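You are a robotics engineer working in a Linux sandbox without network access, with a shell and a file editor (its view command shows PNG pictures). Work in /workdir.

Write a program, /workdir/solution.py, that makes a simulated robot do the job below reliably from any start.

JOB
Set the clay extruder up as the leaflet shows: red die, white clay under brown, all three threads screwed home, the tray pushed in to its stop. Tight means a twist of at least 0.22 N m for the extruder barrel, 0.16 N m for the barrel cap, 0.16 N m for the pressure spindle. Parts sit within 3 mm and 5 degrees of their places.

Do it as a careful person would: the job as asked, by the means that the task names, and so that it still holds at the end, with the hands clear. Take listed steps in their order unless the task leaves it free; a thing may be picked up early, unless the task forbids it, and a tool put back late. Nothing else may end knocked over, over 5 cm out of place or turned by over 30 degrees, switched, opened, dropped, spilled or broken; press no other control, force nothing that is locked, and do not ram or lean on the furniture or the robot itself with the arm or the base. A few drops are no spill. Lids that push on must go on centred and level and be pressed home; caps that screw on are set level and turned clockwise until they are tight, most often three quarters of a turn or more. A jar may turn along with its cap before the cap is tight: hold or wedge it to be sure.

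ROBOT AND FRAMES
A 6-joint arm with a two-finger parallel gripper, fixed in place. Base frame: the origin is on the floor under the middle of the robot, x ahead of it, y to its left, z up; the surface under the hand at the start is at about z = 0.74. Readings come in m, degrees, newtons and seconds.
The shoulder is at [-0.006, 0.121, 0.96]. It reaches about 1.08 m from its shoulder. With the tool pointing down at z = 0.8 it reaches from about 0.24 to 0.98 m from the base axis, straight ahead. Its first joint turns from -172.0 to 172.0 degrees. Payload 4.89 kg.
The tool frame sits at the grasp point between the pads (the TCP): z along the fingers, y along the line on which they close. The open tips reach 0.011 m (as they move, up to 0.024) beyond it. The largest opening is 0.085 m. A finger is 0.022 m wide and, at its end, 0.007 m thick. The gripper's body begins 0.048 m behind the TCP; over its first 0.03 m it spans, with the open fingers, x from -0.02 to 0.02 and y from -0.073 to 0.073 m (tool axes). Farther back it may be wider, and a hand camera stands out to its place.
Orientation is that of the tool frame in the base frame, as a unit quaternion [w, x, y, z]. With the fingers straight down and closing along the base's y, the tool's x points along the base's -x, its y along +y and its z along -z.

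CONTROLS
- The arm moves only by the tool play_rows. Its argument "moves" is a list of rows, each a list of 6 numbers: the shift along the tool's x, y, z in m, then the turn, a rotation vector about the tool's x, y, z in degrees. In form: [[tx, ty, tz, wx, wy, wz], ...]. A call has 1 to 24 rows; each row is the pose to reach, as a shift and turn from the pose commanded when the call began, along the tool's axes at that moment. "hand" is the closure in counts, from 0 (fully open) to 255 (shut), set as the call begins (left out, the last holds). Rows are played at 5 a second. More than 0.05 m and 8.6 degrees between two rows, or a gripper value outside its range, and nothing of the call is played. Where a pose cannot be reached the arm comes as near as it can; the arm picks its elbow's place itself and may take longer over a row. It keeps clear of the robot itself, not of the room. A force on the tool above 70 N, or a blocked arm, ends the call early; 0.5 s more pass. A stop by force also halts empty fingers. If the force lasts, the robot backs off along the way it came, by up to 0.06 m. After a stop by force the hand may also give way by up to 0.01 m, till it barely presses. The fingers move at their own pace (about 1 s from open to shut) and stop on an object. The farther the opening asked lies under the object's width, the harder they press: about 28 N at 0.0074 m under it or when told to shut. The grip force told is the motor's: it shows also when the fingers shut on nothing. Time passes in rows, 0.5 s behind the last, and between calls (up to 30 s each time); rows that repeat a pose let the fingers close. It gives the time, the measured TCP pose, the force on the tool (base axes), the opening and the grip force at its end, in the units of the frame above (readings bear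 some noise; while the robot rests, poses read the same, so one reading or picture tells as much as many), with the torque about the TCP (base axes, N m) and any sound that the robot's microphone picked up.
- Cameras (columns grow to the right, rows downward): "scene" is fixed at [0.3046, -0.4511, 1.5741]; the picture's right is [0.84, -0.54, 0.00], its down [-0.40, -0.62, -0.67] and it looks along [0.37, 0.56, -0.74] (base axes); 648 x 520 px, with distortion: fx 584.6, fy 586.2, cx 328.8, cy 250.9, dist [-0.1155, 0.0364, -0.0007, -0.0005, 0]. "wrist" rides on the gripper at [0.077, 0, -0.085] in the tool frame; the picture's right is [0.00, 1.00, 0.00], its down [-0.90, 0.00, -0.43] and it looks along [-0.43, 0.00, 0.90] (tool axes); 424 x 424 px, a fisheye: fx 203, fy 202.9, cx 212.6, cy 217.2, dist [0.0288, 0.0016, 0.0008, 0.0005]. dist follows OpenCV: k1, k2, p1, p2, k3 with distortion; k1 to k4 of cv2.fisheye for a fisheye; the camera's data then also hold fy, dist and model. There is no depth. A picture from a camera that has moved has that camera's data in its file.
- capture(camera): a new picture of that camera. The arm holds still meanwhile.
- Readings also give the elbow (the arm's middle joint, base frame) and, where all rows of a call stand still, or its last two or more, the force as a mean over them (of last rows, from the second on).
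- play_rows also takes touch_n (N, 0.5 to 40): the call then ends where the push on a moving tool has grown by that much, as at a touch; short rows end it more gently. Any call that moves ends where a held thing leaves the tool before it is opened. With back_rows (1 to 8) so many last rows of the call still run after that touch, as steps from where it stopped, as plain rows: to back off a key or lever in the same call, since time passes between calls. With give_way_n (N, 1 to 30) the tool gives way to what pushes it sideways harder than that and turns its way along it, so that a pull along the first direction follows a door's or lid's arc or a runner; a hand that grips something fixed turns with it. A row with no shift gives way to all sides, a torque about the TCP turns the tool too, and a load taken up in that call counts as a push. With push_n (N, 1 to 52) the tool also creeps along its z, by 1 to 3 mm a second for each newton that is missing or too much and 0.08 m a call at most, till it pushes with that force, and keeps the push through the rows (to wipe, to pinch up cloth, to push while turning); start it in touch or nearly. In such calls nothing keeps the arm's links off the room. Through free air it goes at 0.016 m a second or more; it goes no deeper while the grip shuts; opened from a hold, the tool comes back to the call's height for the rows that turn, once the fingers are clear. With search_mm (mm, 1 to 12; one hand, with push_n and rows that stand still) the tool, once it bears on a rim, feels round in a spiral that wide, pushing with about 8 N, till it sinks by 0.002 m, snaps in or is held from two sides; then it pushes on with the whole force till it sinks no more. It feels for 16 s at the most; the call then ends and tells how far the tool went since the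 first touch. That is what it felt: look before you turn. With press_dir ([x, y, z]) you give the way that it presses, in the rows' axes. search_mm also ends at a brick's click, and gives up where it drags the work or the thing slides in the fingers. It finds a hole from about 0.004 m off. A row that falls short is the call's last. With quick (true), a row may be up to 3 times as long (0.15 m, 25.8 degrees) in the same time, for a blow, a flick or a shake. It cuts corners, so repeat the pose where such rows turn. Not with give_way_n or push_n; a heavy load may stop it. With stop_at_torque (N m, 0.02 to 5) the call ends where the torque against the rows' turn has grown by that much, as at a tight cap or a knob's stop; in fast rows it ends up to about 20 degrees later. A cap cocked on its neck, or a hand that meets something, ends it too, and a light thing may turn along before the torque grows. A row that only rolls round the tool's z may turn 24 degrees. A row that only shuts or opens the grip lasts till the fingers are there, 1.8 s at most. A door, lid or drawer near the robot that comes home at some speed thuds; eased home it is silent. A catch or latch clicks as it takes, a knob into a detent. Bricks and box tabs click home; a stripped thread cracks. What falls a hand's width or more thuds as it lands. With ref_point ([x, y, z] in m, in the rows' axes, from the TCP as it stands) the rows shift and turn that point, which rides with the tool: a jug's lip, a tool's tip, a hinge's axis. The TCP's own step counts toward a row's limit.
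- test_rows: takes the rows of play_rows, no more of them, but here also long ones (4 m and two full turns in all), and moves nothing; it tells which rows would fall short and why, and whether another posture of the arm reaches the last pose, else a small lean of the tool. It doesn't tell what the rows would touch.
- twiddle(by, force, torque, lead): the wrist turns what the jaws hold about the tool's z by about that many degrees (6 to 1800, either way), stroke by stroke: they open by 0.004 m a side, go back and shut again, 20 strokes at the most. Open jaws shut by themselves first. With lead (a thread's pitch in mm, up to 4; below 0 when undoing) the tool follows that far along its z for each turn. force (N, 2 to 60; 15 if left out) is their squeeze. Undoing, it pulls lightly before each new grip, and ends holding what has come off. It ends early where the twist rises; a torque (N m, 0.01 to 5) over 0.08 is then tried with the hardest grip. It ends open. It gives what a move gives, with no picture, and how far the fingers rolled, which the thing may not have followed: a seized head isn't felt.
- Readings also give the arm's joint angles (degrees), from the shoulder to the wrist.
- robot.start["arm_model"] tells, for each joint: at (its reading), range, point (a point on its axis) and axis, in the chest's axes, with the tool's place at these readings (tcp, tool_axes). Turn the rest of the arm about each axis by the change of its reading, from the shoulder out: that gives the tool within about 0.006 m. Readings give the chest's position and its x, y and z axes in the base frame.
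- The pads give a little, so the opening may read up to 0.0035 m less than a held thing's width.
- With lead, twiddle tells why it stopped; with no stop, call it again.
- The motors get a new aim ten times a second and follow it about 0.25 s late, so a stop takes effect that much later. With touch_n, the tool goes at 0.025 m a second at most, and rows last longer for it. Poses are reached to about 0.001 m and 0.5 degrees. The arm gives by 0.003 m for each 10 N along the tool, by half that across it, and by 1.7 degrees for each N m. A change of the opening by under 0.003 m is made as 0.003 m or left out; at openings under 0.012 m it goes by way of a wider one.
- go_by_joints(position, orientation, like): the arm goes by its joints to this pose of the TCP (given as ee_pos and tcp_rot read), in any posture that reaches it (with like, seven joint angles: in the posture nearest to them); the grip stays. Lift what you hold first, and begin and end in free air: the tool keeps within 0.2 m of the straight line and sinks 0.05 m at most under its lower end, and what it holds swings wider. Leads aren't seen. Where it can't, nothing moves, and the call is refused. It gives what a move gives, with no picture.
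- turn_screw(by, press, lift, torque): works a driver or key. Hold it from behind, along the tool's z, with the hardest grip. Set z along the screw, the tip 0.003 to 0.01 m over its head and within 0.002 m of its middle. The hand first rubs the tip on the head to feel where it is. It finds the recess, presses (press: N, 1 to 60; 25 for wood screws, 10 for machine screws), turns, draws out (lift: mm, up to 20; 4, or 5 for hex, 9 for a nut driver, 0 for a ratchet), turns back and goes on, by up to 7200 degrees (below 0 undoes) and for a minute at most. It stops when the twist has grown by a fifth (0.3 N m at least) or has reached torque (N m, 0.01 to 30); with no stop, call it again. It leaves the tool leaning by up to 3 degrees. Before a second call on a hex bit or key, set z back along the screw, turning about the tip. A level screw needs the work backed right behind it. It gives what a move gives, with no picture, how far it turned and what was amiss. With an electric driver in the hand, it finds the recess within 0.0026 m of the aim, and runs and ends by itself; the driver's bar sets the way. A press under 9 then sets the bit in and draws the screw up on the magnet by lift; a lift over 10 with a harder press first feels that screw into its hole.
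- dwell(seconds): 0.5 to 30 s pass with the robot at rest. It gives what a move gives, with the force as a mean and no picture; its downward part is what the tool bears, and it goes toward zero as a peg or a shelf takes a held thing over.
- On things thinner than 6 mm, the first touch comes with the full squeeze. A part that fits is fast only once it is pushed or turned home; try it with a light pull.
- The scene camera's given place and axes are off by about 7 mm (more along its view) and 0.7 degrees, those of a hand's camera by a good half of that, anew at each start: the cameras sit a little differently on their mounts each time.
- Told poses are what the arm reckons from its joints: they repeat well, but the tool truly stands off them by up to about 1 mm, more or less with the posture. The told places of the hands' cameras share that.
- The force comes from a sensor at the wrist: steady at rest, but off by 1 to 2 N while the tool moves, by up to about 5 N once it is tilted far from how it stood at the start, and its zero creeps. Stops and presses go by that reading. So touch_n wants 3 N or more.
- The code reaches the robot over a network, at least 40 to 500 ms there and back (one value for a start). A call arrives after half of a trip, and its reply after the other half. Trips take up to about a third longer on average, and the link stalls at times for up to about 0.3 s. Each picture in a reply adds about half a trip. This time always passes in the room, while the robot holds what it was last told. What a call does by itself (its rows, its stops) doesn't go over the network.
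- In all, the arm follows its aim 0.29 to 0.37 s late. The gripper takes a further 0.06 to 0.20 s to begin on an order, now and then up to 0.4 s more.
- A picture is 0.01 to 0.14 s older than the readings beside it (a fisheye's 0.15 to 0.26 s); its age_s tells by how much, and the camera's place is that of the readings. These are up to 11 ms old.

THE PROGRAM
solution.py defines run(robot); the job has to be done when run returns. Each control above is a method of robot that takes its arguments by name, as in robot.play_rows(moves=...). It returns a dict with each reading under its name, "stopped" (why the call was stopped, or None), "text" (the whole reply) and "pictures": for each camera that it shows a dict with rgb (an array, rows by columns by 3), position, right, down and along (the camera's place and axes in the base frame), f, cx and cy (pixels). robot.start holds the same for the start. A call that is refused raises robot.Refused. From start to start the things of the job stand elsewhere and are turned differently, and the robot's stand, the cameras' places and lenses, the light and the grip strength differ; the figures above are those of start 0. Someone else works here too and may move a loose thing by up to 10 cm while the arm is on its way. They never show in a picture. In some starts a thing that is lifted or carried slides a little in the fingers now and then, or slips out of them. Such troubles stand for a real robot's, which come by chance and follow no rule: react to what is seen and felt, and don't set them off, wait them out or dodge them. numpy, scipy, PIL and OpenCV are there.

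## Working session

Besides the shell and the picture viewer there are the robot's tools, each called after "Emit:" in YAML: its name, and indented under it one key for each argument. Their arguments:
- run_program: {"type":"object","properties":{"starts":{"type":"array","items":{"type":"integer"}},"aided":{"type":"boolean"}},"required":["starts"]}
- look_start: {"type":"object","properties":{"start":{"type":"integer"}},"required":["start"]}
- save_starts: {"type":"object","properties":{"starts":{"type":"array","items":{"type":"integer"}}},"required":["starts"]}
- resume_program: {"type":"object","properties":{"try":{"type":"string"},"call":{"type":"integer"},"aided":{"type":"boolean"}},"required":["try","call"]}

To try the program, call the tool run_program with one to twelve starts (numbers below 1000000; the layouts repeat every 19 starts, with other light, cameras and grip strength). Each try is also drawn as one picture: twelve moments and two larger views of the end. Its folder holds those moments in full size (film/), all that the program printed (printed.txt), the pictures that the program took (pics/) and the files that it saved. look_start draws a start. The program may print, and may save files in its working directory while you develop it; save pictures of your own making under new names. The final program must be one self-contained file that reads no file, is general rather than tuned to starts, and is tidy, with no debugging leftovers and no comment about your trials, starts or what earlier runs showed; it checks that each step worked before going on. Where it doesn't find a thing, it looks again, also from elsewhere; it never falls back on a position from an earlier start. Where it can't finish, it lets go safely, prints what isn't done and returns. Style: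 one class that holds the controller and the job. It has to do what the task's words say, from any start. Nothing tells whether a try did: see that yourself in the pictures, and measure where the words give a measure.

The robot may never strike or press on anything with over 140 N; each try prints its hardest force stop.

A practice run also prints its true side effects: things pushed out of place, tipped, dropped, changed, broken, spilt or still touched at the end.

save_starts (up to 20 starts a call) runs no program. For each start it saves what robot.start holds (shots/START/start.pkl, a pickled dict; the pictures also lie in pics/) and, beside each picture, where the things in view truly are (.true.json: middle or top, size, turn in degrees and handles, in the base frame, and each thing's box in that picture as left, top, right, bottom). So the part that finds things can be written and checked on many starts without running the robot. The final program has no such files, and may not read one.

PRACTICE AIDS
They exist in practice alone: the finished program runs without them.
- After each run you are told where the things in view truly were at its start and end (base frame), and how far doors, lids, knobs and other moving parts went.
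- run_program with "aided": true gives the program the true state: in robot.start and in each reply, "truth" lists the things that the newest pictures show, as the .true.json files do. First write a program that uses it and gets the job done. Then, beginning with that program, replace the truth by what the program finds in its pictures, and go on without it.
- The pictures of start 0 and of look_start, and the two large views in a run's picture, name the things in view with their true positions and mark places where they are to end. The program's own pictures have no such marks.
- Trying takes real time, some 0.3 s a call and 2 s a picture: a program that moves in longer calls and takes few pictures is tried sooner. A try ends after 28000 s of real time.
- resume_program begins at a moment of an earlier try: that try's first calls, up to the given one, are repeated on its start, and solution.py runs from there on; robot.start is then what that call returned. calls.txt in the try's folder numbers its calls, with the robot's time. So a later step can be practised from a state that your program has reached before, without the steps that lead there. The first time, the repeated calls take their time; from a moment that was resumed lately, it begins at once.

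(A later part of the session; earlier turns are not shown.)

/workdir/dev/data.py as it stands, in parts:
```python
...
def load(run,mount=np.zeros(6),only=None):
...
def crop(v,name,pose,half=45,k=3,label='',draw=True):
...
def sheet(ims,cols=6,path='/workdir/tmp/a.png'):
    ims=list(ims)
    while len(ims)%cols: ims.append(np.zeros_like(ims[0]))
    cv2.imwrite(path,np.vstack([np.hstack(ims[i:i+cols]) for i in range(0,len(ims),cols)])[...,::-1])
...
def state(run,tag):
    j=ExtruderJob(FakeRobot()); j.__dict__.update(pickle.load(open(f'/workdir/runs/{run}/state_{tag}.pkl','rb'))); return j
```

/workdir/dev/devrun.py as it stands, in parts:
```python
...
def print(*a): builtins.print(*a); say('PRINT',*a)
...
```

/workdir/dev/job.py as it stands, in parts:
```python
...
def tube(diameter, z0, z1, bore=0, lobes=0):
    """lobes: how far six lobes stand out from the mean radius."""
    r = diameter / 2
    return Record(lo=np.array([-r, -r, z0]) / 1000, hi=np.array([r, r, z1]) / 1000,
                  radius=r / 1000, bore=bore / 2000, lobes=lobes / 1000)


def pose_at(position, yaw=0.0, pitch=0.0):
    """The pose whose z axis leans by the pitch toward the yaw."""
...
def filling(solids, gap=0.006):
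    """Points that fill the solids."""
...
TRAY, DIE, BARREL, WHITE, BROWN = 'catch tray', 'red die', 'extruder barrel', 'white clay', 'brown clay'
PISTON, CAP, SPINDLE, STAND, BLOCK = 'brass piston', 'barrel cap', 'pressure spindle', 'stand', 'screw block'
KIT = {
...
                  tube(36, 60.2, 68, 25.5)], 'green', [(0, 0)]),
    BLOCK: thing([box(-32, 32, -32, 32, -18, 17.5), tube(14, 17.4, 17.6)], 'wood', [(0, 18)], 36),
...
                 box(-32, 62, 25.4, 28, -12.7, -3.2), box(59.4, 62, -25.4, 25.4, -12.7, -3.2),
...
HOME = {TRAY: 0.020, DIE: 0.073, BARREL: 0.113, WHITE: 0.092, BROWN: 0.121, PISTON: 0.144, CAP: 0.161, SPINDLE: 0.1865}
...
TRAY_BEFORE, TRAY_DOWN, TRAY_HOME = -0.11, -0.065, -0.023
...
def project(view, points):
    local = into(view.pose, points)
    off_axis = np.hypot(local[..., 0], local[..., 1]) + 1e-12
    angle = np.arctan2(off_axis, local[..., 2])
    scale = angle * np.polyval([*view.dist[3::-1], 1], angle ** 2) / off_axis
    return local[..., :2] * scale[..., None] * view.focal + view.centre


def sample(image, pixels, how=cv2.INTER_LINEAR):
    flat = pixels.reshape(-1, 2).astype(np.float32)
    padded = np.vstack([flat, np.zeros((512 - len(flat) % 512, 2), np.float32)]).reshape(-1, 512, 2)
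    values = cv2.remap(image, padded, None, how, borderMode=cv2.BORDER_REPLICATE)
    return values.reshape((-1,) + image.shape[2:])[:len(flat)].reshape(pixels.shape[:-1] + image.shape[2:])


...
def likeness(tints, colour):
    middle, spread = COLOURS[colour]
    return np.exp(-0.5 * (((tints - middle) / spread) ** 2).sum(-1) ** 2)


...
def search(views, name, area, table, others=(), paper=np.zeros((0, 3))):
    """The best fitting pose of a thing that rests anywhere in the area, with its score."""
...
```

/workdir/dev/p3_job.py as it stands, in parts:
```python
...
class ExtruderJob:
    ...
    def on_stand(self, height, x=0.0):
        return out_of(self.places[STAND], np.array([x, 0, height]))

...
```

```bash
cd /workdir; cat > dev/lg2.sh <<'E'
#!/bin/bash
# compact log: hides plain free moves
d=${1:-$(ls -d /workdir/runs/* | tail -1)}; echo $d
grep -v 'capture$' $d/log.txt | sed 's/mean force: \[[^]]*\]//; s/the force on the tool changed.*//; s/; the commanded pose is now the measured one//' | sed -E "s/'press_dir': \[[^]]*\]//; s/ j6 [-0-9.]+//; s/\] \[[-0-9., ]+\] w/] w/" | grep -v -E '^[0-9]+ play [0-9]+ +t [0-9.]+ \[[^]]*\] F \[[^]]*\] w [0-9.]+ [0-9.]+ *$' | grep -v -E "^[0-9]+ play 2 \{'hand'.* 0\.[0-9] *$" | grep -v '^== state' | cut -c1-${W:-260}
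E
chmod +x dev/lg2.sh; dev/lg2.sh | awk '/^===== /{n++} n>=1' | grep -v "find.*True.*XX" | awk '!/^  find/ || c++<0 || 1' | head -175
```

```text
===== catch tray
-- take catch tray
  grip catch tray {'yaw': 61.853, 'tilt': 0.0, 'opening': 0.078, 'ready': 1.0, 'cost': 0.289}
  find catch tray True search 0.55 last 0.55 [-0.1422  0.2487  0.0156] -118 0 err [0.2 1.  0.5] ang 0
41 play 3 {'touch_n': 6} t 109.6 [0.4231, 0.2745, 0.7627] F [0.4, -0.4, -0.6] w 0.0784 0.0
42 play 2 {'hand': 132} t 111.5 [0.423, 0.2745, 0.7629] F [0.3, -0.5, 0.2] w 0.056 36.5 
46 play 3 {'touch_n': 5} t 126.3 [0.4993, 0.026, 0.7912] F [0.1, -0.8, -0.2] w 0.056 35.8
47 play 2 {'touch_n': 4} t 128.1 [0.5, 0.0259, 0.7767] F [0.5, -0.8, -0.9] w 0.056 35.6 stopped in row 1: 
53 play 2 {'touch_n': 5} t 143.3 [0.44, 0.0266, 0.7889] F [0.2, -0.5, 0.6] w 0.02 0.0
54 play 3 {'touch_n': 6} t 146.6 [0.4907, 0.0253, 0.7885] F [-1.5, -0.6, -0.4] w 0.02 0.0 stopped in row 3: 
  onstand catch tray [inf inf inf] 0.0 err [-0.2  1.8 -0.2] ang 0
===== red die
-- take red die
  grip red die {'yaw': 15.0, 'tilt': 0.0, 'opening': 0.056, 'ready': 1.0, 'cost': 0.023}
  find red die True search 0.84 last 0.84 [0.0843 0.1763 0.0221] 0 0 err [ 0.3  0.9 -0.1] ang 0
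66 play 3 {'touch_n': 6} t 167.1 [0.6494, 0.2018, 0.7825] F [0.6, -0.2, 0.2] w 0.056 0.1
67 play 2 {'hand': 198} t 169.0 [0.6494, 0.2018, 0.7826] F [0.4, 0.1, 0.6] w 0.0336 35.6 
  load red die [ 0.   0.  -0.6] 0.0 0.84 at [-0.  -0.1 98.4] err [-0.2 -0.4  0.3] ang 0
72 play 2 {'touch_n': 4} t 177.8 [0.5649, 0.0256, 0.8361] F [0.2, -0.6, 0.8] w 0.0336 35.9 stopped in row 2: 
73 play 4 {'push_n': 8, 'search_mm': 4, } t 183.3 [0.5648, 0.0239, 0.8361] F [0.9, 1.9, 0.7] w 0.0336 36.0  the tool went since the first touch: [0.0001, -0.0016, 0.0001] stopped in row 4: it sank and bears again, or is held from two sides
  load red die [0. 0. 0.] 0.0 0.81 at [-0.2 -1.8 76.2] err [-0.4 -0.   0. ] ang 1
PRINT red die: the red die does not go in
-- set down red die
77 play 3 {'touch_n': 4} t 191.2 [0.4656, 0.1851, 0.7646] F [0.6, -0.4, 1.0] w 0.0336 35.7 stopped in row 2: 
  find screw block True search 0.8 last 0.79 [ 0.1447 -0.1695  0.0184] -180 0 err [-0.7  1.   0.2] ang 0
  find red die True search 0.88 last 0.87 [-0.1002  0.1606  0.0048] 0 0 err [-0.2  1.4  0.6] ang 0
  find white clay True search 0.49 last 0.49 [0.122  0.0574 0.0139] 0 0 err [-0.1  1.  -0.3] ang 0
  find brown clay True search 0.75 last 0.75 [-0.1738 -0.0471  0.0139] 0 0 err [-1.1  1.9 -0.3] ang 0
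  find brass piston True search 0.8 last 0.8 [-0.0643 -0.2414  0.0082] 0 0 err [-0.7  1.4  0.1] ang 0
  find barrel cap True search 0.6 last 0.6 [ 0.0348 -0.1354  0.0096] 0 0 err [-0.5  1.3 -0.5] ang 0
  find pressure spindle True search 0.56 last 0.56 [0.0902 0.0427 0.0149] -63 72 err [ 0.1  0.4 -0.3] ang 135
  find extruder barrel True search 0.65 last 0.65 [0.1807 0.2975 0.0236] -207 96 err [-1.2  1.1  1.4] ang 1
===== red die
-- take red die
  grip red die {'yaw': 15.0, 'tilt': 0.0, 'opening': 0.056, 'ready': 1.0, 'cost': 0.069}
  find red die True search 0.82 last 0.82 [-0.0998  0.16    0.004 ] 0 0 err [ 0.2  0.8 -0.1] ang 0
99 play 3 {'touch_n': 6} t 255.2 [0.465, 0.1862, 0.7658] F [0.4, -0.6, 0.2] w 0.0564 0.1
100 play 2 {'hand': 198} t 257.1 [0.465, 0.1862, 0.7658] F [0.4, -0.6, 0.1] w 0.0336 36.0 
  load red die [ 0.   0.  -0.3] 0.0 0.82 at [-0.5  0.  98.4] err [ 0.3 -0.2  0.2] ang 0
105 play 2 {'touch_n': 4} t 265.4 [0.565, 0.0256, 0.8362] F [-0.1, 0.5, 1.3] w 0.0336 35.9 stopped in row 2: 
  lowered red die off [ 0.3 -0.1  1.8]
  onstand red die [-0.6 -0.1  0.2] 0.72 err [-0.8  0.7  0. ] ang 0
===== extruder barrel
-- take extruder barrel
  grip extruder barrel {'yaw': -27.222, 'tilt': 45.0, 'opening': 0.058, 'ready': 0.0, 'cost': 13.594}
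  find extruder barrel True search 0.53 last 0.56 [0.1821 0.2964 0.0215] -207 96 err [ 0.2 -0.  -0.7] ang 1
118 play 3 {'touch_n': 6} t 291.2 [0.7362, 0.3274, 0.7688] F [-0.3, -1.2, 0.8] w 0.0584 0.0
119 play 2 {'hand': 192} t 293.1 [0.7362, 0.3274, 0.7688] F [-0.5, -1.1, 1.0] w 0.036 36.1 
-- set down extruder barrel
122 play 3 {'touch_n': 4} t 301.4 [0.669, 0.3185, 0.8017] F [2.1, 1.3, 0.9] w 0.036 36.0 stopped in row 2: 
-- take extruder barrel
  grip extruder barrel {'yaw': 30.164, 'tilt': 0.0, 'opening': 0.058, 'ready': 1.0, 'cost': 0.04}
  find extruder barrel True search 0.36 last 0.36 [0.1    0.3008 0.0483] 0 0 err [ 0.2  1.5 -1.8] ang 0
  grip extruder barrel {'yaw': 30.0, 'tilt': 0.0, 'opening': 0.058, 'ready': 1.0, 'cost': 0.039}
  find extruder barrel True search 0.38 last 0.38 [0.1003 0.3008 0.0482] 0 0 err [ 0.4  1.4 -2. ] ang 0
136 play 3 {'touch_n': 6} t 328.8 [0.6652, 0.3267, 0.8312] F [-0.2, 0.3, -0.3] w 0.058 0.1
137 play 2 {'hand': 192} t 330.7 [0.6653, 0.3266, 0.8313] F [0.2, -0.2, 0.0] w 0.036 36.1 
  load extruder barrel [0.  0.  0.3] 0.0 0.42 at [  0.7  -0.4 145.9] err [-0.5  0.3 -2.3] ang 0
142 play 2 {'touch_n': 4} t 341.2 [0.5648, 0.0255, 0.9004] F [0.5, 0.7, 0.1] w 0.036 35.6 stopped in row 2: 
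  lowered extruder barrel off [-0.1 -0.2 -2. ]
143 play 11 {'push_n': 6, 'stop_at_torque': 0.2} t 344.3 [0.5658, 0.0249, 0.8995] F [1.8, -1.9, 4.4] w 0.036 35.4
144 play 11 {'push_n': 6, 'stop_at_torque': 0.2} t 347.4 [0.5646, 0.0247, 0.8989] F [-0.6, -3.9, 4.7] w 0.036 35.9
145 twid 0 {'by': 1800, 'force': 28, 'torque': 0.33, 'lead': 2} t 422.8 [0.565, 0.0248, 0.8966] F [0.5, 0.1, 0.0] w 0.054 0.0  fingers rolled: 837.0 strokes: 7 stopped: the twist at the wrist rose to the torque asked for
  onstand extruder barrel [ 0.5 -0.1 -1.8] 0.49 err [ 0.3  0.6 -1.9] ang 0
===== white clay
-- take white clay
  grip white clay {'yaw': 45.0, 'tilt': 0.0, 'opening': 0.047, 'ready': 1.0, 'cost': 0.381}
  find white clay True search 0.6 last 0.6 [0.1221 0.0567 0.0142] 0 0 err [-0.1  0.3  0.1] ang 0
158 play 3 {'touch_n': 6} t 446.5 [0.6869, 0.0821, 0.7743] F [1.1, -0.2, 0.4] w 0.0468 0.1
159 play 2 {'hand': 225} t 448.5 [0.6869, 0.0821, 0.7744] F [1.4, -0.3, 0.5] w 0.0248 36.0 
  load white clay [0.  0.  0.5] 0.0 0.45 at [ -0.4  -0.1 198.7] err [ 0.4 -0.4 -0.4] ang 0
164 play 2 {'touch_n': 4} t 457.4 [0.5649, 0.0259, 0.9266] F [0.6, -0.5, -0.2] w 0.0248 36.3 stopped in row 2: 
  lowered white clay off [ 0.3  0.1 -0.6]
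===== brown clay
-- take brown clay
  grip brown clay {'yaw': 0.0, 'tilt': 0.0, 'opening': 0.047, 'ready': 1.0, 'cost': 0.031}
  find brown clay True search 0.94 last 0.94 [-0.1732 -0.0479  0.0138] 0 0 err [-0.5  1.  -0.4] ang 0
175 play 3 {'touch_n': 6} t 476.7 [0.3916, -0.022, 0.7741] F [0.7, -0.1, 0.0] w 0.0476 0.1
176 play 2 {'hand': 225} t 478.6 [0.3915, -0.0221, 0.7741] F [0.5, 0.0, 0.3] w 0.0252 35.5 
  load brown clay [ 0.   0.  -0.5] 0.0 0.6 at [ -0.1  -0.3 199.4] err [-0.3  0.4 -0.7] ang 0
181 play 2 {'touch_n': 4} t 487.3 [0.5651, 0.0249, 0.9266] F [0.4, 0.1, 0.7] w 0.0252 35.5 stopped in row 2: 
  lowered brown clay off [ 0.3 -0.8  0.3]
===== brass piston
-- take brass piston
  grip brass piston {'yaw': -30.0, 'tilt': 0.0, 'opening': 0.049, 'ready': 1.0, 'cost': 0.067}
  find brass piston True search 0.75 last 0.75 [-0.0632 -0.2429  0.0064] 0 0 err [ 0.3 -0.1 -1.7] ang 0
192 play 3 {'touch_n': 6} t 504.7 [0.501, -0.217, 0.7682] F [0.6, -0.3, 0.4] w 0.0488 0.1
193 play 2 {'hand': 219} t 506.6 [0.501, -0.2169, 0.7683] F [0.5, 0.2, 0.6] w 0.0268 35.5 
  load brass piston [ 0.   0.  -1.2] 0.0 0.92 at [ -0.2   0.7 194.6] err [ 0.6  0.5 -1.6] ang 1
198 play 2 {'touch_n': 4} t 515.3 [0.5649, 0.0254, 0.9281] F [0.8, -0.8, -0.8] w 0.0268 35.7 stopped in row 2: 
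  lowered brass piston off [ 0.6 -0.3  3. ]
===== barrel cap
-- take barrel cap
  grip barrel cap {'yaw': -15.0, 'tilt': 0.0, 'opening': 0.069, 'ready': 1.0, 'cost': 0.046}
  find barrel cap True search 0.66 last 0.66 [ 0.0357 -0.1359  0.0091] 0 0 err [ 0.4  0.8 -1. ] ang 0
209 play 3 {'touch_n': 6} t 533.3 [0.6007, -0.1102, 0.7646] F [0.5, 0.4, -0.1] w 0.0696 0.2
210 play 2 {'hand': 159} t 535.2 [0.6006, -0.1102, 0.7647] F [0.7, 0.1, 0.0] w 0.046 36.3 
211 play 5  t 536.8 [0.6, -0.1101, 0.8139] F [0.7, -0.6, -0.5] w 0.0316 0.1 stopped in row 5: the held thing left the tool
PRINT barrel cap: the barrel cap slipped out of the fingers
  find screw block True search 0.79 last 0.79 [ 0.145  -0.1696  0.0182] 90 0 err [-0.3  1.   0. ] ang 0
  find barrel cap True search 0.61 last 0.61 [ 0.0363 -0.1285  0.0097] 0 0 err [-1.1  1.2 -0.5] ang 0
  find pressure spindle True search 0.59 last 0.59 [0.09   0.0426 0.0153] -63 72 err [-0.2  0.2  0.1] ang 135
===== barrel cap
-- take barrel cap
  grip barrel cap {'yaw': -15.0, 'tilt': 0.0, 'opening': 0.069, 'ready': 1.0, 'cost': 0.053}
  find barrel cap True search 0.63 last 0.63 [ 0.0369 -0.1291  0.0097] 0 0 err [-0.4  0.6 -0.5] ang 0
233 play 3 {'touch_n': 6} t 596.3 [0.6011, -0.1034, 0.7641] F [0.5, -0.6, -0.5] w 0.0692 0.0
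234 play 2 {'hand': 159} t 598.2 [0.6011, -0.1035, 0.7642] F [0.6, -0.5, -0.4] w 0.0464 36.3 
  load barrel cap [ 0.   0.  -1.6] 0.0 0.44 at [  0.3  -0.3 196.4] err [ 0.1 -0.6  1.3] ang 0
240 play 2 {'touch_n': 4} t 610.8 [0.5653, 0.0246, 0.9213] F [0.1, -0.6, 1.0] w 0.046 35.8 stopped in row 2: 
  lowered barrel cap off [ 0.3 -0.8  1.4]
241 play 11 {'push_n': 6, 'stop_at_torque': 0.2} t 613.9 [0.5646, 0.025, 0.9204] F [-3.1, 1.4, 5.4] w 0.046 36.2
242 play 11 {'push_n': 6, 'stop_at_torque': 0.2} t 617.0 [0.5656, 0.0252, 0.9197] F [2.2, 1.8, 5.2] w 0.046 35.5
243 twid 0 {'by': 1800, 'force': 28, 'torque': 0.26, 'lead': 2} t 694.9 [0.5652, 0.0249, 0.9165] F [1.0, 0.1, -0.2] w 0.0684 0.1  fingers rolled: 811.0 strokes: 7 stopped: the twist at the wrist rose to the torque asked for
  onstand barrel cap [ 0.4 -0.3 -0.8] 0.68 err [ 0.2  0.4 -0.9] ang 0
===== pressure spindle
-- take pressure spindle
  find screw block True search 0.88 last 0.88 [ 0.1452 -0.17    0.018 ] -270 0 err [-0.2  0.6 -0.1] ang 0
  grip pressure spindle {'yaw': -63.445, 'tilt': -38.0, 'opening': 0.065, 'ready': 0.0, 'cost': 12.494}
  find pressure spindle True search 0.6 last 0.6 [0.0909 0.0421 0.0147] -64 72 err [ 0.7 -0.3 -0.4] ang 135
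260 play 3 {'touch_n': 6} t 728.4 [0.6686, 0.0405, 0.7702] F [2.0, 0.3, 0.5] w 0.0656 0.1
261 play 2 {'hand': 171} t 730.3 [0.6687, 0.0404, 0.7704] F [1.9, 0.1, 1.0] w 0.0452 35.7 
-- set down pressure spindle
  load pressure spindle [ 0.2  0.  -0.3] 1.4 0.76 at [ 145.5 -169.6   92.9] err [ 0.2 -0.   0.7] ang 2
266 play 2 {'touch_n': 4} t 740.1 [0.7089, -0.1386, 0.8153] F [0.1, -0.4, 0.6] w 0.0452 35.6 stopped in row 2: 
  lowered pressure spindle off [ 0.8 -0.6  0.2]
-- take pressure spindle
  grip pressure spindle {'yaw': 15.063, 'tilt': 0.0, 'opening': 0.065, 'ready': 1.0, 'cost': 0.266}
  find pressure spindle True search 0.21 last 0.93 [ 0.1456 -0.1708  0.0415] -75 0 err [ 0.2  0.8 -0.7] ang 0
275 play 3 {'touch_n': 6} t 756.6 [0.7099, -0.1448, 0.8182] F [0.2, -0.3, 0.1] w 0.0652 0.2
276 play 2 {'hand': 171} t 758.5 [0.71, -0.1448, 0.8184] F [0.0, 0.0, 0.1] w 0.0428 36.0 
  load pressure spindle [ 0.   0.  -1.7] 0.0 0.58 at [  0.2  -0.1 227.9] err [ 0.  -0.4  0.7] ang 1
281 play 2 {'touch_n': 4} t 768.9 [0.5651, 0.025, 0.9735] F [1.9, -0.3, 1.1] w 0.0428 36.1 stopped in row 2: 
  lowered pressure spindle off [ 0.1 -0.7 -0.2]
282 play 11 {'push_n': 6, 'stop_at_torque': 0.2} t 772.0 [0.5648, 0.025, 0.9728] F [0.5, -1.3, 5.5] w 0.0428 35.8
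283 play 11 {'push_n': 6, 'stop_at_torque': 0.2} t 775.2 [0.5655, 0.0252, 0.9723] F [-1.8, 0.0, 7.3] w 0.0428 35.6
284 twid 0 {'by': 1800, 'force': 28, 'torque': 0.24, 'lead': 2} t 844.6 [0.5653, 0.0248, 0.9698] F [0.2, 0.2, -0.7] w 0.064 0.0  fingers rolled: 920.0 strokes: 6
285 twid 0 {'by': 1800, 'force': 28, 'torque': 0.24, 'lead': 2} t 915.9 [0.5644, 0.0254, 0.9659] F [0.0, -0.1, -0.3] w 0.064 0.1  fingers rolled: 900.0 strokes: 6
286 twid 0 {'by': 1800, 'force': 28, 'torque': 0.24, 'lead': 2} t 942.3 [0.5651, 0.0246, 0.9667] F [0.2, -0.3, -0.5] w 0.064 0.0  fingers rolled: 79.0 strokes: 3 stopped: the twist at the wrist rose to the torque asked for
  onstand pressure spindle [inf inf inf] 0.12 err [ 3.8  0.7 -7.7] ang 0
PRINT pressure spindle: the pressure spindle is tight but not home
  find screw block True search 0.79 last 0.79 [ 0.145  -0.1696  0.0184] -90 0 err [-0.4  1.   0.3] ang 0
  find pressure spindle False search 0.08 last 0.0
===== pressure spindle
-- take pressure spindle
PRINT pressure spindle: the pressure spindle is not in sight
  find screw block True search 0.85 last 0.85 [ 0.1451 -0.1699  0.0186] -90 0 err [-0.3  0.7  0.5] ang 0
  find pressure spindle False search 0.09 last 0.09
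===== pressure spindle
-- take pressure spindle
PRINT pressure spindle: the pressure spindle is not in sight
  find screw block True search 0.89 last 0.89 [ 0.1448 -0.1693  0.0189] -90 0 err [-0.6  1.3  0.8] ang 0
  find pressure spindle False search 0.1 last 0.07
===== pressure spindle
-- take pressure spindle
PRINT pressure spindle: the pressure spindle is not in sight
PRINT Not done: pressure spindle
```

View /workdir/runs/018_start1/film.png

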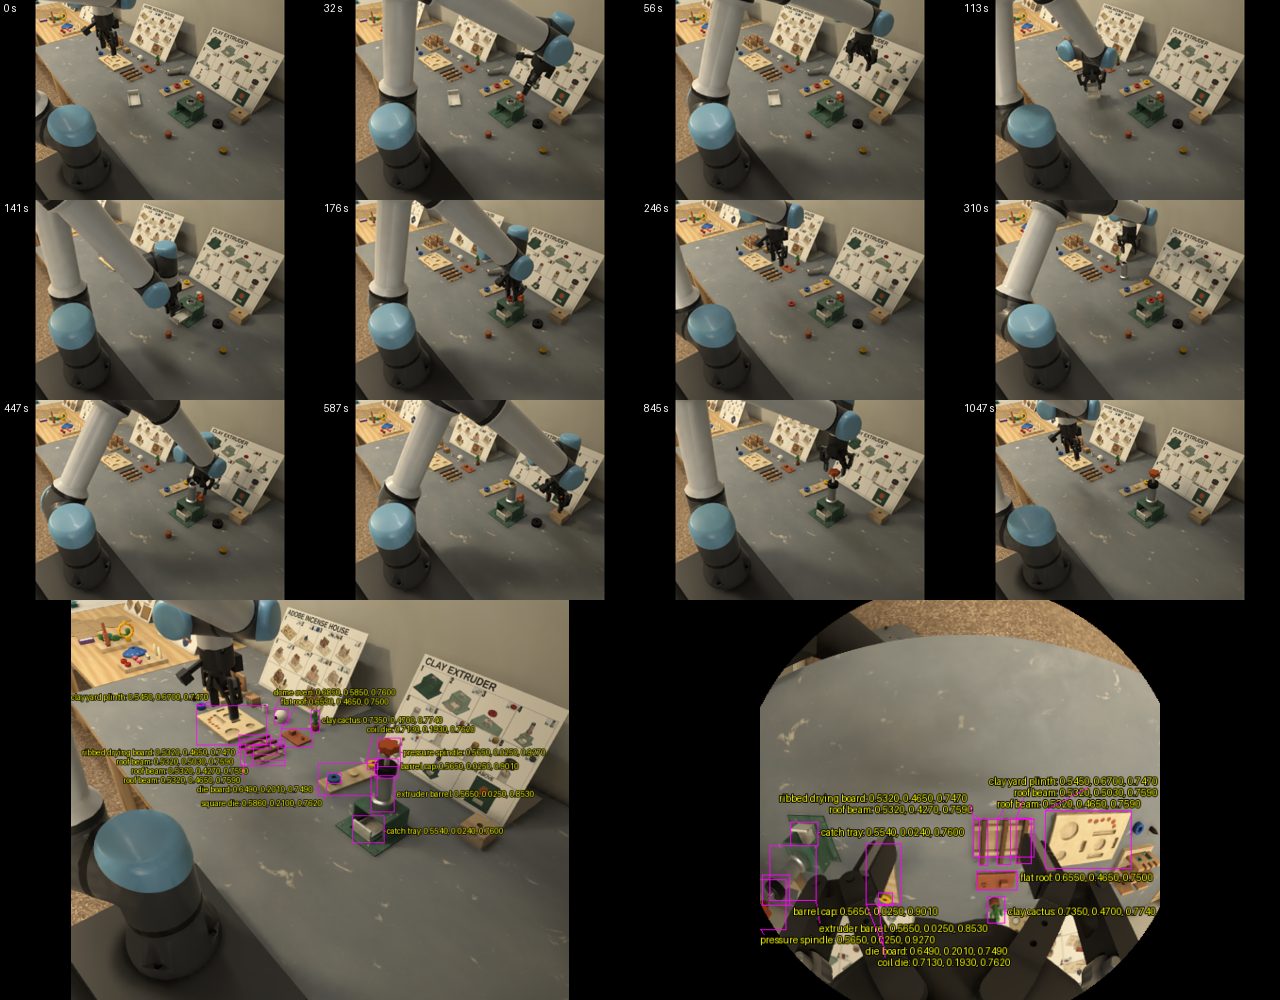

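```bash
cd /workdir/dev; grep -n -B3 -E "^===== |onstand" ../runs/018_start1/log.txt | grep -E "capture|=====|onstand" | cut -c1-60 | tr '\n' ';'; cat > t22.py <<'E'
from data import *
run='018_start1'; j=state(run,'pressurespi'); V,T=load(run,j.mount); V={v.n:v for v in V}
import re
L=open(f'/workdir/runs/{run}/log.txt').read().split('\n')
def caps_before(pat,k):
    i=[n for n,l in enumerate(L) if re.search(pat,l)][0]; return [int(l.split()[0]) for l in L[:i] if l.endswith('capture')][-k:]
ims=[]
for pat,name in (('===== brown',WHITE),('===== brass',BROWN),('===== barrel cap',PISTON)):
    v=V[caps_before(pat,1)[0]]; P=pose_at(j.on_stand(HOME[name])); ims.append(crop(v,name,P,35,4,name,False))
    face = j.on_stand(HOME[name] + KIT[name].length / 2) + filling([tube(18, 0, 0)], 0.002); t=sample(v.tint,project(v,face)); print(name,np.percentile(t,[10,50,90],axis=0).T,{c:round(likeness(t,c).mean(),2) for c in('white','metal','brown','red','brass')})
for pat,name in (('onstand catch',TRAY),('onstand red',DIE),('onstand extr',BARREL),('onstand barrel cap',CAP),('onstand press',SPINDLE)):
    for n in caps_before(pat,2): ims.append(crop(V[n],name,pose_at(j.on_stand(HOME[name],TRAY_HOME*(name==TRAY))),70,2,name))
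for n in caps_before('find extruder barrel True search 0.36',2): ims.append(crop(V[n],BARREL,pose_at(j.on_stand(.05,.1)+[0,.2995,0]),70,2,'standing'))
sheet(ims,5)
cv2.imwrite('/workdir/tmp/b.png',cv2.resize(V[30].raw[::-1,::-1,::-1],None,fx=2,fy=2,interpolation=cv2.INTER_CUBIC))
E
python3 t22.py; ls ../tmp ../pics | head -80 | tr '\n' ' '
```

```text
45:===== catch tray;72-57 capture;74-59 capture;75:  onstand catch tray [inf inf inf] 0.0 err [-0.2  1.8 -0.;76:===== red die;126:===== red die;149-109 capture;151-111 capture;152:  onstand red die [-0.6 -0.1  0.2] 0.72 err [-0.8  0.7  ;153:===== extruder barrel;203-149 capture;205-151 capture;206:  onstand extruder barrel [ 0.5 -0.1 -1.8] 0.49 err [ 0.;207:===== white clay;230-168 capture;231:===== brown clay;254-185 capture;255:===== brass piston;278-202 capture;279:===== barrel cap;312:===== barrel cap;339-247 capture;341-249 capture;342:  onstand barrel cap [ 0.4 -0.3 -0.8] 0.68 err [ 0.2  0.;343:===== pressure spindle;397-290 capture;399-292 capture;400:  onstand pressure spindle [inf inf inf] 0.12 err [ 3.8 ;416-307 capture;419:===== pressure spindle;437-322 capture;440:===== pressure spindle;458-337 capture;461:===== pressure spindle;white clay [[-2.827 -2.003 -0.944]
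 [ 0.004  0.042  0.108]
 [-0.017  0.026  0.114]] {'white': np.float64(0.0), 'metal': np.float64(0.07), 'brown': np.float64(0.0), 'red': np.float64(0.0), 'brass': np.float64(0.0)}
brown clay [[-2.281 -1.601 -1.482]
 [ 0.558  0.598  0.649]
 [ 0.287  0.373  0.433]] {'white': np.float64(0.0), 'metal': np.float64(0.0), 'brown': np.float64(0.04), 'red': np.float64(0.0), 'brass': np.float64(0.0)}
brass piston [[-0.466 -0.277 -0.165]
 [ 0.276  0.287  0.294]
 [ 1.004  1.034  1.068]] {'white': np.float64(0.0), 'metal': np.float64(0.0), 'brown': np.float64(0.0), 'red': np.float64(0.0), 'brass': np.float64(1.0)}
../pics:  ../tmp: a.png b.png c.png cal19.pkl cal20.pkl cal21.pkl cal22.pkl cal23.pkl cal24.pkl cal25.pkl cal26.pkl cal27.pkl cal28.pkl leaf.png m0.png m12.png m18.png m6.png o1 o1.txt o2 o2.txt p3_old.py summ.txt 
```

View /workdir/tmp/a.png

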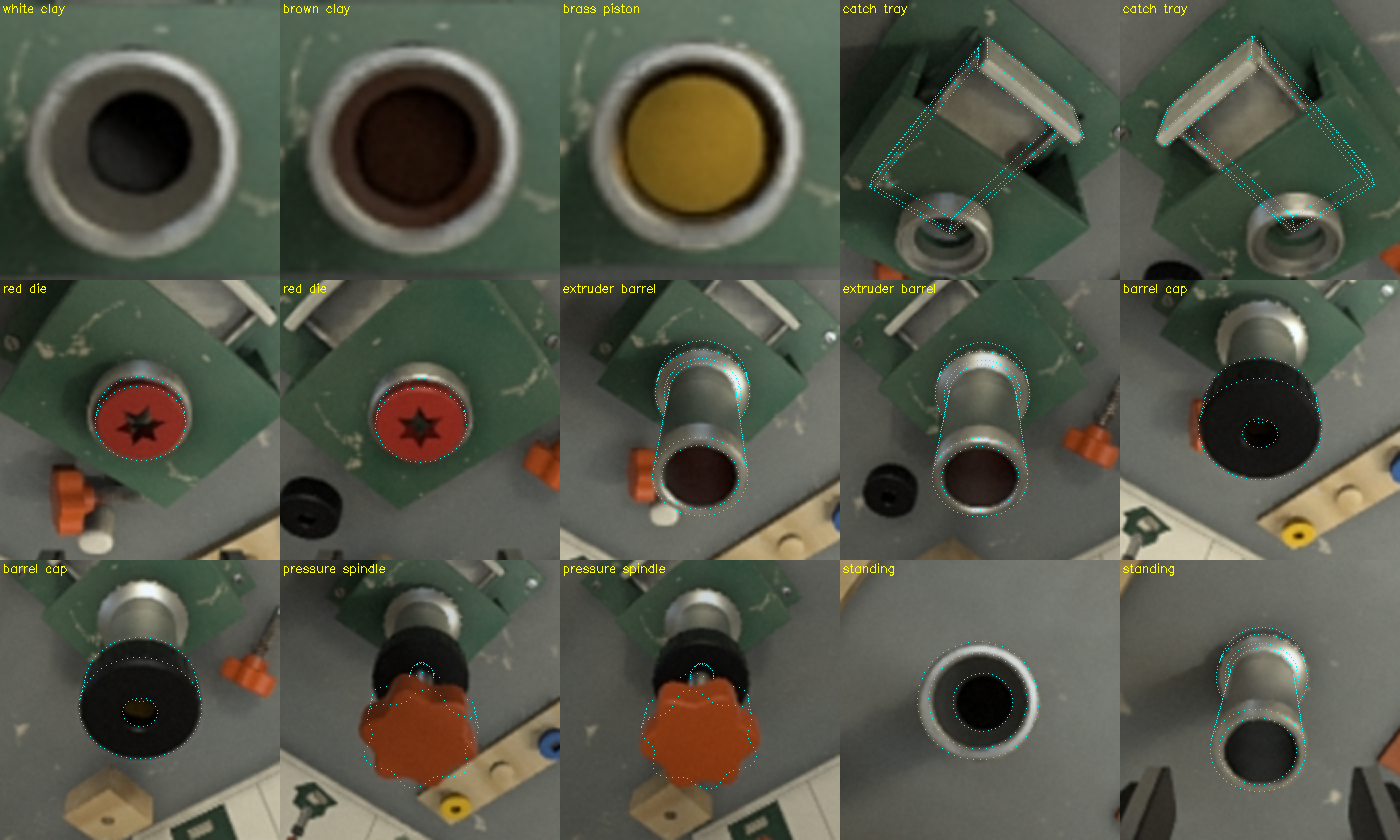

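```bash
cd /workdir && wc -l dev/p1_geom.py dev/p2_vision.py dev/p3_job.py && cat dev/p1_geom.py
```

```text
  248 dev/p1_geom.py
  284 dev/p2_vision.py
  554 dev/p3_job.py
 1086 total
"""Sets up the clay extruder in the leaflet's order.

The wrist camera is calibrated on the extruder's stand. Every part is then found by fitting a
simple solid model to the pictures, measured again in the fingers, and put in by touch.
Lengths are in metres (the models' in millimetres), angles in degrees. A pose is a 4 x 4 matrix.
A stance of the hand is [x, y, z, yaw, tilt]: a positive tilt points the fingers toward the yaw.
"""
from itertools import product
from types import SimpleNamespace as Record

import cv2
import numpy as np
from scipy.spatial import KDTree
from scipy.spatial.transform import Rotation

UP = np.array([0.0, 0.0, 1.0])


# ---------------------------------------------------------------- geometry

def box(x0, x1, y0, y1, z0, z1):
    return Record(lo=np.array([x0, y0, z0]) / 1000, hi=np.array([x1, y1, z1]) / 1000, radius=0, bore=0, lobes=0)


def tube(diameter, z0, z1, bore=0, lobes=0):
    """lobes: how far six lobes stand out from the mean radius."""
    r = diameter / 2
    return Record(lo=np.array([-r, -r, z0]) / 1000, hi=np.array([r, r, z1]) / 1000,
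                  radius=r / 1000, bore=bore / 2000, lobes=lobes / 1000)


def pose_at(position, yaw=0.0, pitch=0.0):
    """The pose whose z axis leans by the pitch toward the yaw."""
    pose = np.eye(4)
    cy, cp = np.cos(np.radians([yaw, pitch]))
    sy, sp = np.sin(np.radians([yaw, pitch]))
    pose[:3, :3] = [[cy * cp, -sy, cy * sp], [sy * cp, cy, sy * sp], [-sp, 0, cp]]
    pose[:3, 3] = position
    return pose


def tool_at(stance):
    return pose_at(stance[:3], stance[3], 180 - stance[4])


def nudge(change):
    """The pose given by a shift and a rotation vector."""
    pose = np.eye(4)
    pose[:3, :3] = Rotation.from_rotvec(change[3:6], degrees=True).as_matrix()
    pose[:3, 3] = change[:3]
    return pose


def change_of(pose):
    return np.r_[pose[:3, 3], Rotation.from_matrix(pose[:3, :3]).as_rotvec(degrees=True)]


def into(pose, points):
    return (points - pose[:3, 3]) @ pose[:3, :3]


def out_of(pose, points):
    return points @ pose[:3, :3].T + pose[:3, 3]


def heading(vector):
    return np.degrees(np.arctan2(vector[1], vector[0]))


def toward(yaw):
    return np.array([np.cos(np.radians(yaw)), np.sin(np.radians(yaw)), 0.0])


def lean(pose):
    return np.degrees(np.arccos(np.clip(pose[2, 2], -1, 1)))


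def wrapped(angle):
    return (angle + 180) % 360 - 180


def shifted(stance, shift):
    return stance + np.r_[shift, 0, 0]


def backed(stance, way):
    """The stance drawn back along the fingers."""
    return shifted(stance, -way * tool_at(stance)[:3, 2])


def yaw_of(pose):
    return heading(pose[:3, 1]) - 90


def stands(pose):
    return abs(pose[2, 2]) > 0.9


def righting(in_hand):
    """The hand's tilt at which a thing that it holds so is upright."""
    return np.degrees(np.arctan2(-in_hand[0, 2], -in_hand[2, 2]))


def between(stances, step, turn):
    """Evenly spaced stances along a path, without its first."""
    way = []
    for a, b in zip(stances, stances[1:]):
        count = int(np.ceil(max(np.linalg.norm((b - a)[:3]) / step, np.linalg.norm((b - a)[3:]) / turn)))
        way += [a + (b - a) * (i + 1) / count for i in range(count)]
    return way


def filling(solids, gap=0.006):
    """Points that fill the solids."""
    points = []
    for solid in solids:
        axes = [np.linspace(a, b, int((b - a) / gap) + 2) for a, b in zip(solid.lo, solid.hi)]
        grid = np.stack(np.meshgrid(*axes), -1).reshape(-1, 3)
        if solid.radius:
            grid[:, :2] /= np.maximum(np.hypot(grid[:, 0], grid[:, 1]) / solid.radius, 1)[:, None]
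        points.append(grid)
    return np.vstack(points)


def distance(solids, points):
    """How far each point lies outside the solids; below zero inside."""
    nearest = np.full(len(points), 1.0)
    for solid in solids:
        beyond = np.maximum(solid.lo - points, points - solid.hi)
        if solid.radius:
            beyond = np.c_[np.hypot(points[:, 0], points[:, 1]) - solid.radius, beyond[:, 2]]
        outside = np.linalg.norm(np.maximum(beyond, 0), axis=1)
        nearest = np.minimum(nearest, outside + np.minimum(beyond.max(1), 0))
    return nearest


def hidden(solids, points, eye, grow=-1e-4):
    """Which points the solids hide from the eye."""
    ray = eye - points
    ray[np.abs(ray) < 1e-9] = 1e-9
    flat = (ray[:, :2] ** 2).sum(1)
    closest = -(points[:, :2] * ray[:, :2]).sum(1) / flat
    miss = ((points[:, :2] + closest[:, None] * ray[:, :2]) ** 2).sum(1)
    blocked = np.zeros(len(points), bool)
    for solid in solids:
        a, b = (solid.lo - grow - points) / ray, (solid.hi + grow - points) / ray
        enter, leave = np.maximum(np.minimum(a, b).max(1), 0), np.minimum(np.maximum(a, b).min(1), 1)
        if solid.radius:
            half = np.sqrt(np.maximum((solid.radius + grow) ** 2 - miss, 0) / flat)
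            enter, leave = np.maximum(enter, closest - half), np.minimum(leave, closest + half)
        if solid.bore:
            half = np.sqrt(np.maximum((solid.bore - grow) ** 2 - miss, 0) / flat)
            leave = np.where((enter > closest - half) & (leave < closest + half), enter, leave)
        blocked |= leave > enter
    return blocked


def outline(solids, eye, gap):
    """Points on the edges and silhouettes that show from the eye, and the edges' directions."""
    points, directions, lines = [], [], []
    for solid in solids:
        if not solid.radius:
            for k, u, v in product(range(3), (solid.lo, solid.hi), (solid.lo, solid.hi)):
                ends = np.array([solid.lo, solid.hi])
                ends[:, k - 1], ends[:, k - 2] = u[k - 1], v[k - 2]
                lines.append(ends)
            continue
        for radius in {solid.radius, solid.bore} - {0}:
            a = np.linspace(0, 2 * np.pi, max(24, int(2 * np.pi * radius / gap)), endpoint=False)
            ring = np.c_[np.cos(a), np.sin(a), 0 * a] * (radius - solid.lobes * np.cos(6 * a))[:, None]
            along = np.roll(ring, -1, 0) - np.roll(ring, 1, 0)
            ends = np.outer([solid.lo[2], solid.hi[2]], UP)
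            points += [ring + end for end in ends]
            directions += [along / np.linalg.norm(along, axis=1)[:, None]] * 2
            if radius == solid.radius < np.hypot(*eye[:2]):
                bearings = wrapped(heading((eye - ring).T) - heading(eye))
                lines += [ring[bearings.argmin()] + ends, ring[bearings.argmax()] + ends]
    for a, b in lines:
        count = int(np.linalg.norm(b - a) / gap + 0.5)
        points.append(a + np.outer((np.arange(count) + 0.5) / max(count, 1), b - a))
        directions.append(np.tile((b - a) / np.linalg.norm(b - a), (count, 1)))
    points, directions = np.vstack(points), np.vstack(directions)
    shown = ~hidden(solids, points, eye)
    return points[shown], directions[shown]


# ---------------------------------------------------------------- the hand and the kit

LENS = np.array([0.077, 0.0, -0.085])
WRIST = [box(-20, 20, -66, 66, -85, -50), tube(84, -285, -75), box(38, 102, -15, 15, -122, -80),
         box(-58, -38, -16, 16, -132, -88)]


def tip_reach(opening):
    """How far the finger tips reach beyond the TCP: they swing forward as they close."""
    return np.sqrt(0.057 ** 2 - (opening / 2 - 0.006) ** 2) - 0.033


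def fingers(opening):
    half, tip = opening * 500, tip_reach(opening) * 1000
    solids = []
    for side in (-1, 1):
        for x, inner, outer, z0, z1 in ((11, half, half + 7, tip - 38, tip),
                                        (7.5, half + 7, half + 15, tip - 40, tip - 13),
                                        (13, half + 2, half + 27, tip - 52, tip - 38),
                                        (19, half + 2, half + 31, -70, tip - 47)):
            solids.append(box(-x, x, *sorted((side * inner, side * outer)), z0, z1))
    return solids


def thing(solids, colour, rests, length=0, width=0, depth=0, waist=0):
    """rests: the (pitch, height of the middle) at which it can lie; length: along its axis;
    width: between the fingers; depth: how far below its top the finger tips take it when it
    stands; waist: where along its axis they take it when it lies."""
    return Record(solids=solids, points=filling(solids), colour=colour, length=length / 1000,
                  round=bool(solids[0].radius and not solids[0].lobes), width=width / 1000,
                  rests=[(pitch, z / 1000) for pitch, z in rests], depth=depth / 1000, waist=waist / 1000)


TRAY, DIE, BARREL, WHITE, BROWN = 'catch tray', 'red die', 'extruder barrel', 'white clay', 'brown clay'
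PISTON, CAP, SPINDLE, STAND, BLOCK = 'brass piston', 'barrel cap', 'pressure spindle', 'stand', 'screw block'
KIT = {
    STAND: thing([box(-40, 40, -49, 49, 4, 60.2), box(-80, 50, -65, 65, 0, 4), tube(40, 60.2, 71.8, 36),
                  tube(36, 60.2, 68, 25.5)], 'green', [(0, 0)]),
    BLOCK: thing([box(-32, 32, -32, 32, -18, 17.5), tube(14, 17.4, 17.6)], 'wood', [(0, 18)], 36),
    TRAY: thing([box(-32, 62, -28, 28, -15, -12.7), box(-32, 62, -28, -25.4, -12.7, -3.2),
                 box(-32, 62, 25.4, 28, -12.7, -3.2), box(59.4, 62, -25.4, 25.4, -12.7, -3.2),
                 box(-38, -32, -28, 28, -15, 13.5)], 'white', [(0, 15)], 30, 56, 27),
    DIE: thing([tube(34, -3.6, 3.6)], 'red', [(0, 22.5), (0, 4.5)], 9, 34, 6.5),
    BARREL: thing([tube(35.8, -32.2, 49.5, 29), tube(50.8, -49.4, -32.2, 41)], 'metal',
                  [(95, 22), (0, 50)], 100, 36, 30, 5),
    WHITE: thing([tube(25.2, -12.5, 12.5)], 'white', [(0, 14.5), (90, 12.5)], 29, 25, 18),
    BROWN: thing([tube(25.2, -12.5, 12.5)], 'brown', [(0, 14.5), (90, 12.5)], 29, 25, 18),
    PISTON: thing([tube(27, -7.3, 7.3)], 'brass', [(0, 8.5), (90, 13.5)], 17, 27, 10),
    CAP: thing([tube(46.3, -9, 8.7, 13)], 'black', [(0, 10), (90, 23.5)], 20, 47, 17),
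    SPINDLE: thing([tube(40.6, 18.3, 33.1, lobes=2.4), tube(15.7, 7.7, 18.3), tube(11.5, -27.7, 7.7),
                    tube(7.5, -34, -27.7)], 'orange', [(90, 21), (72, 15)], 68, 43, 19, 25.7),
}
HANDLE_TOP = filling([box(-36, -34, -24, 24, 13, 13)])

# The parts in the leaflet's order, with the heights of their middles in the finished extruder.
HOME = {TRAY: 0.020, DIE: 0.073, BARREL: 0.113, WHITE: 0.092, BROWN: 0.121, PISTON: 0.144, CAP: 0.161, SPINDLE: 0.1865}
# How far each thread goes in, and the twist that it is given: well over what counts as tight.
THREADS = {BARREL: (0.006, 0.33), CAP: (0.006, 0.26), SPINDLE: (0.012, 0.24)}
MOUTH = HOME[BARREL] + KIT[BARREL].length / 2
# Along the stand: the tray's centre of mass before the bridge, where it is let go, and at its stop.
TRAY_BEFORE, TRAY_DOWN, TRAY_HOME = -0.11, -0.065, -0.023
TRAY_LANE = [box(-106, -40, -45, 45, 0, 70), box(-150, -106, -32, 32, 24, 70)]
```

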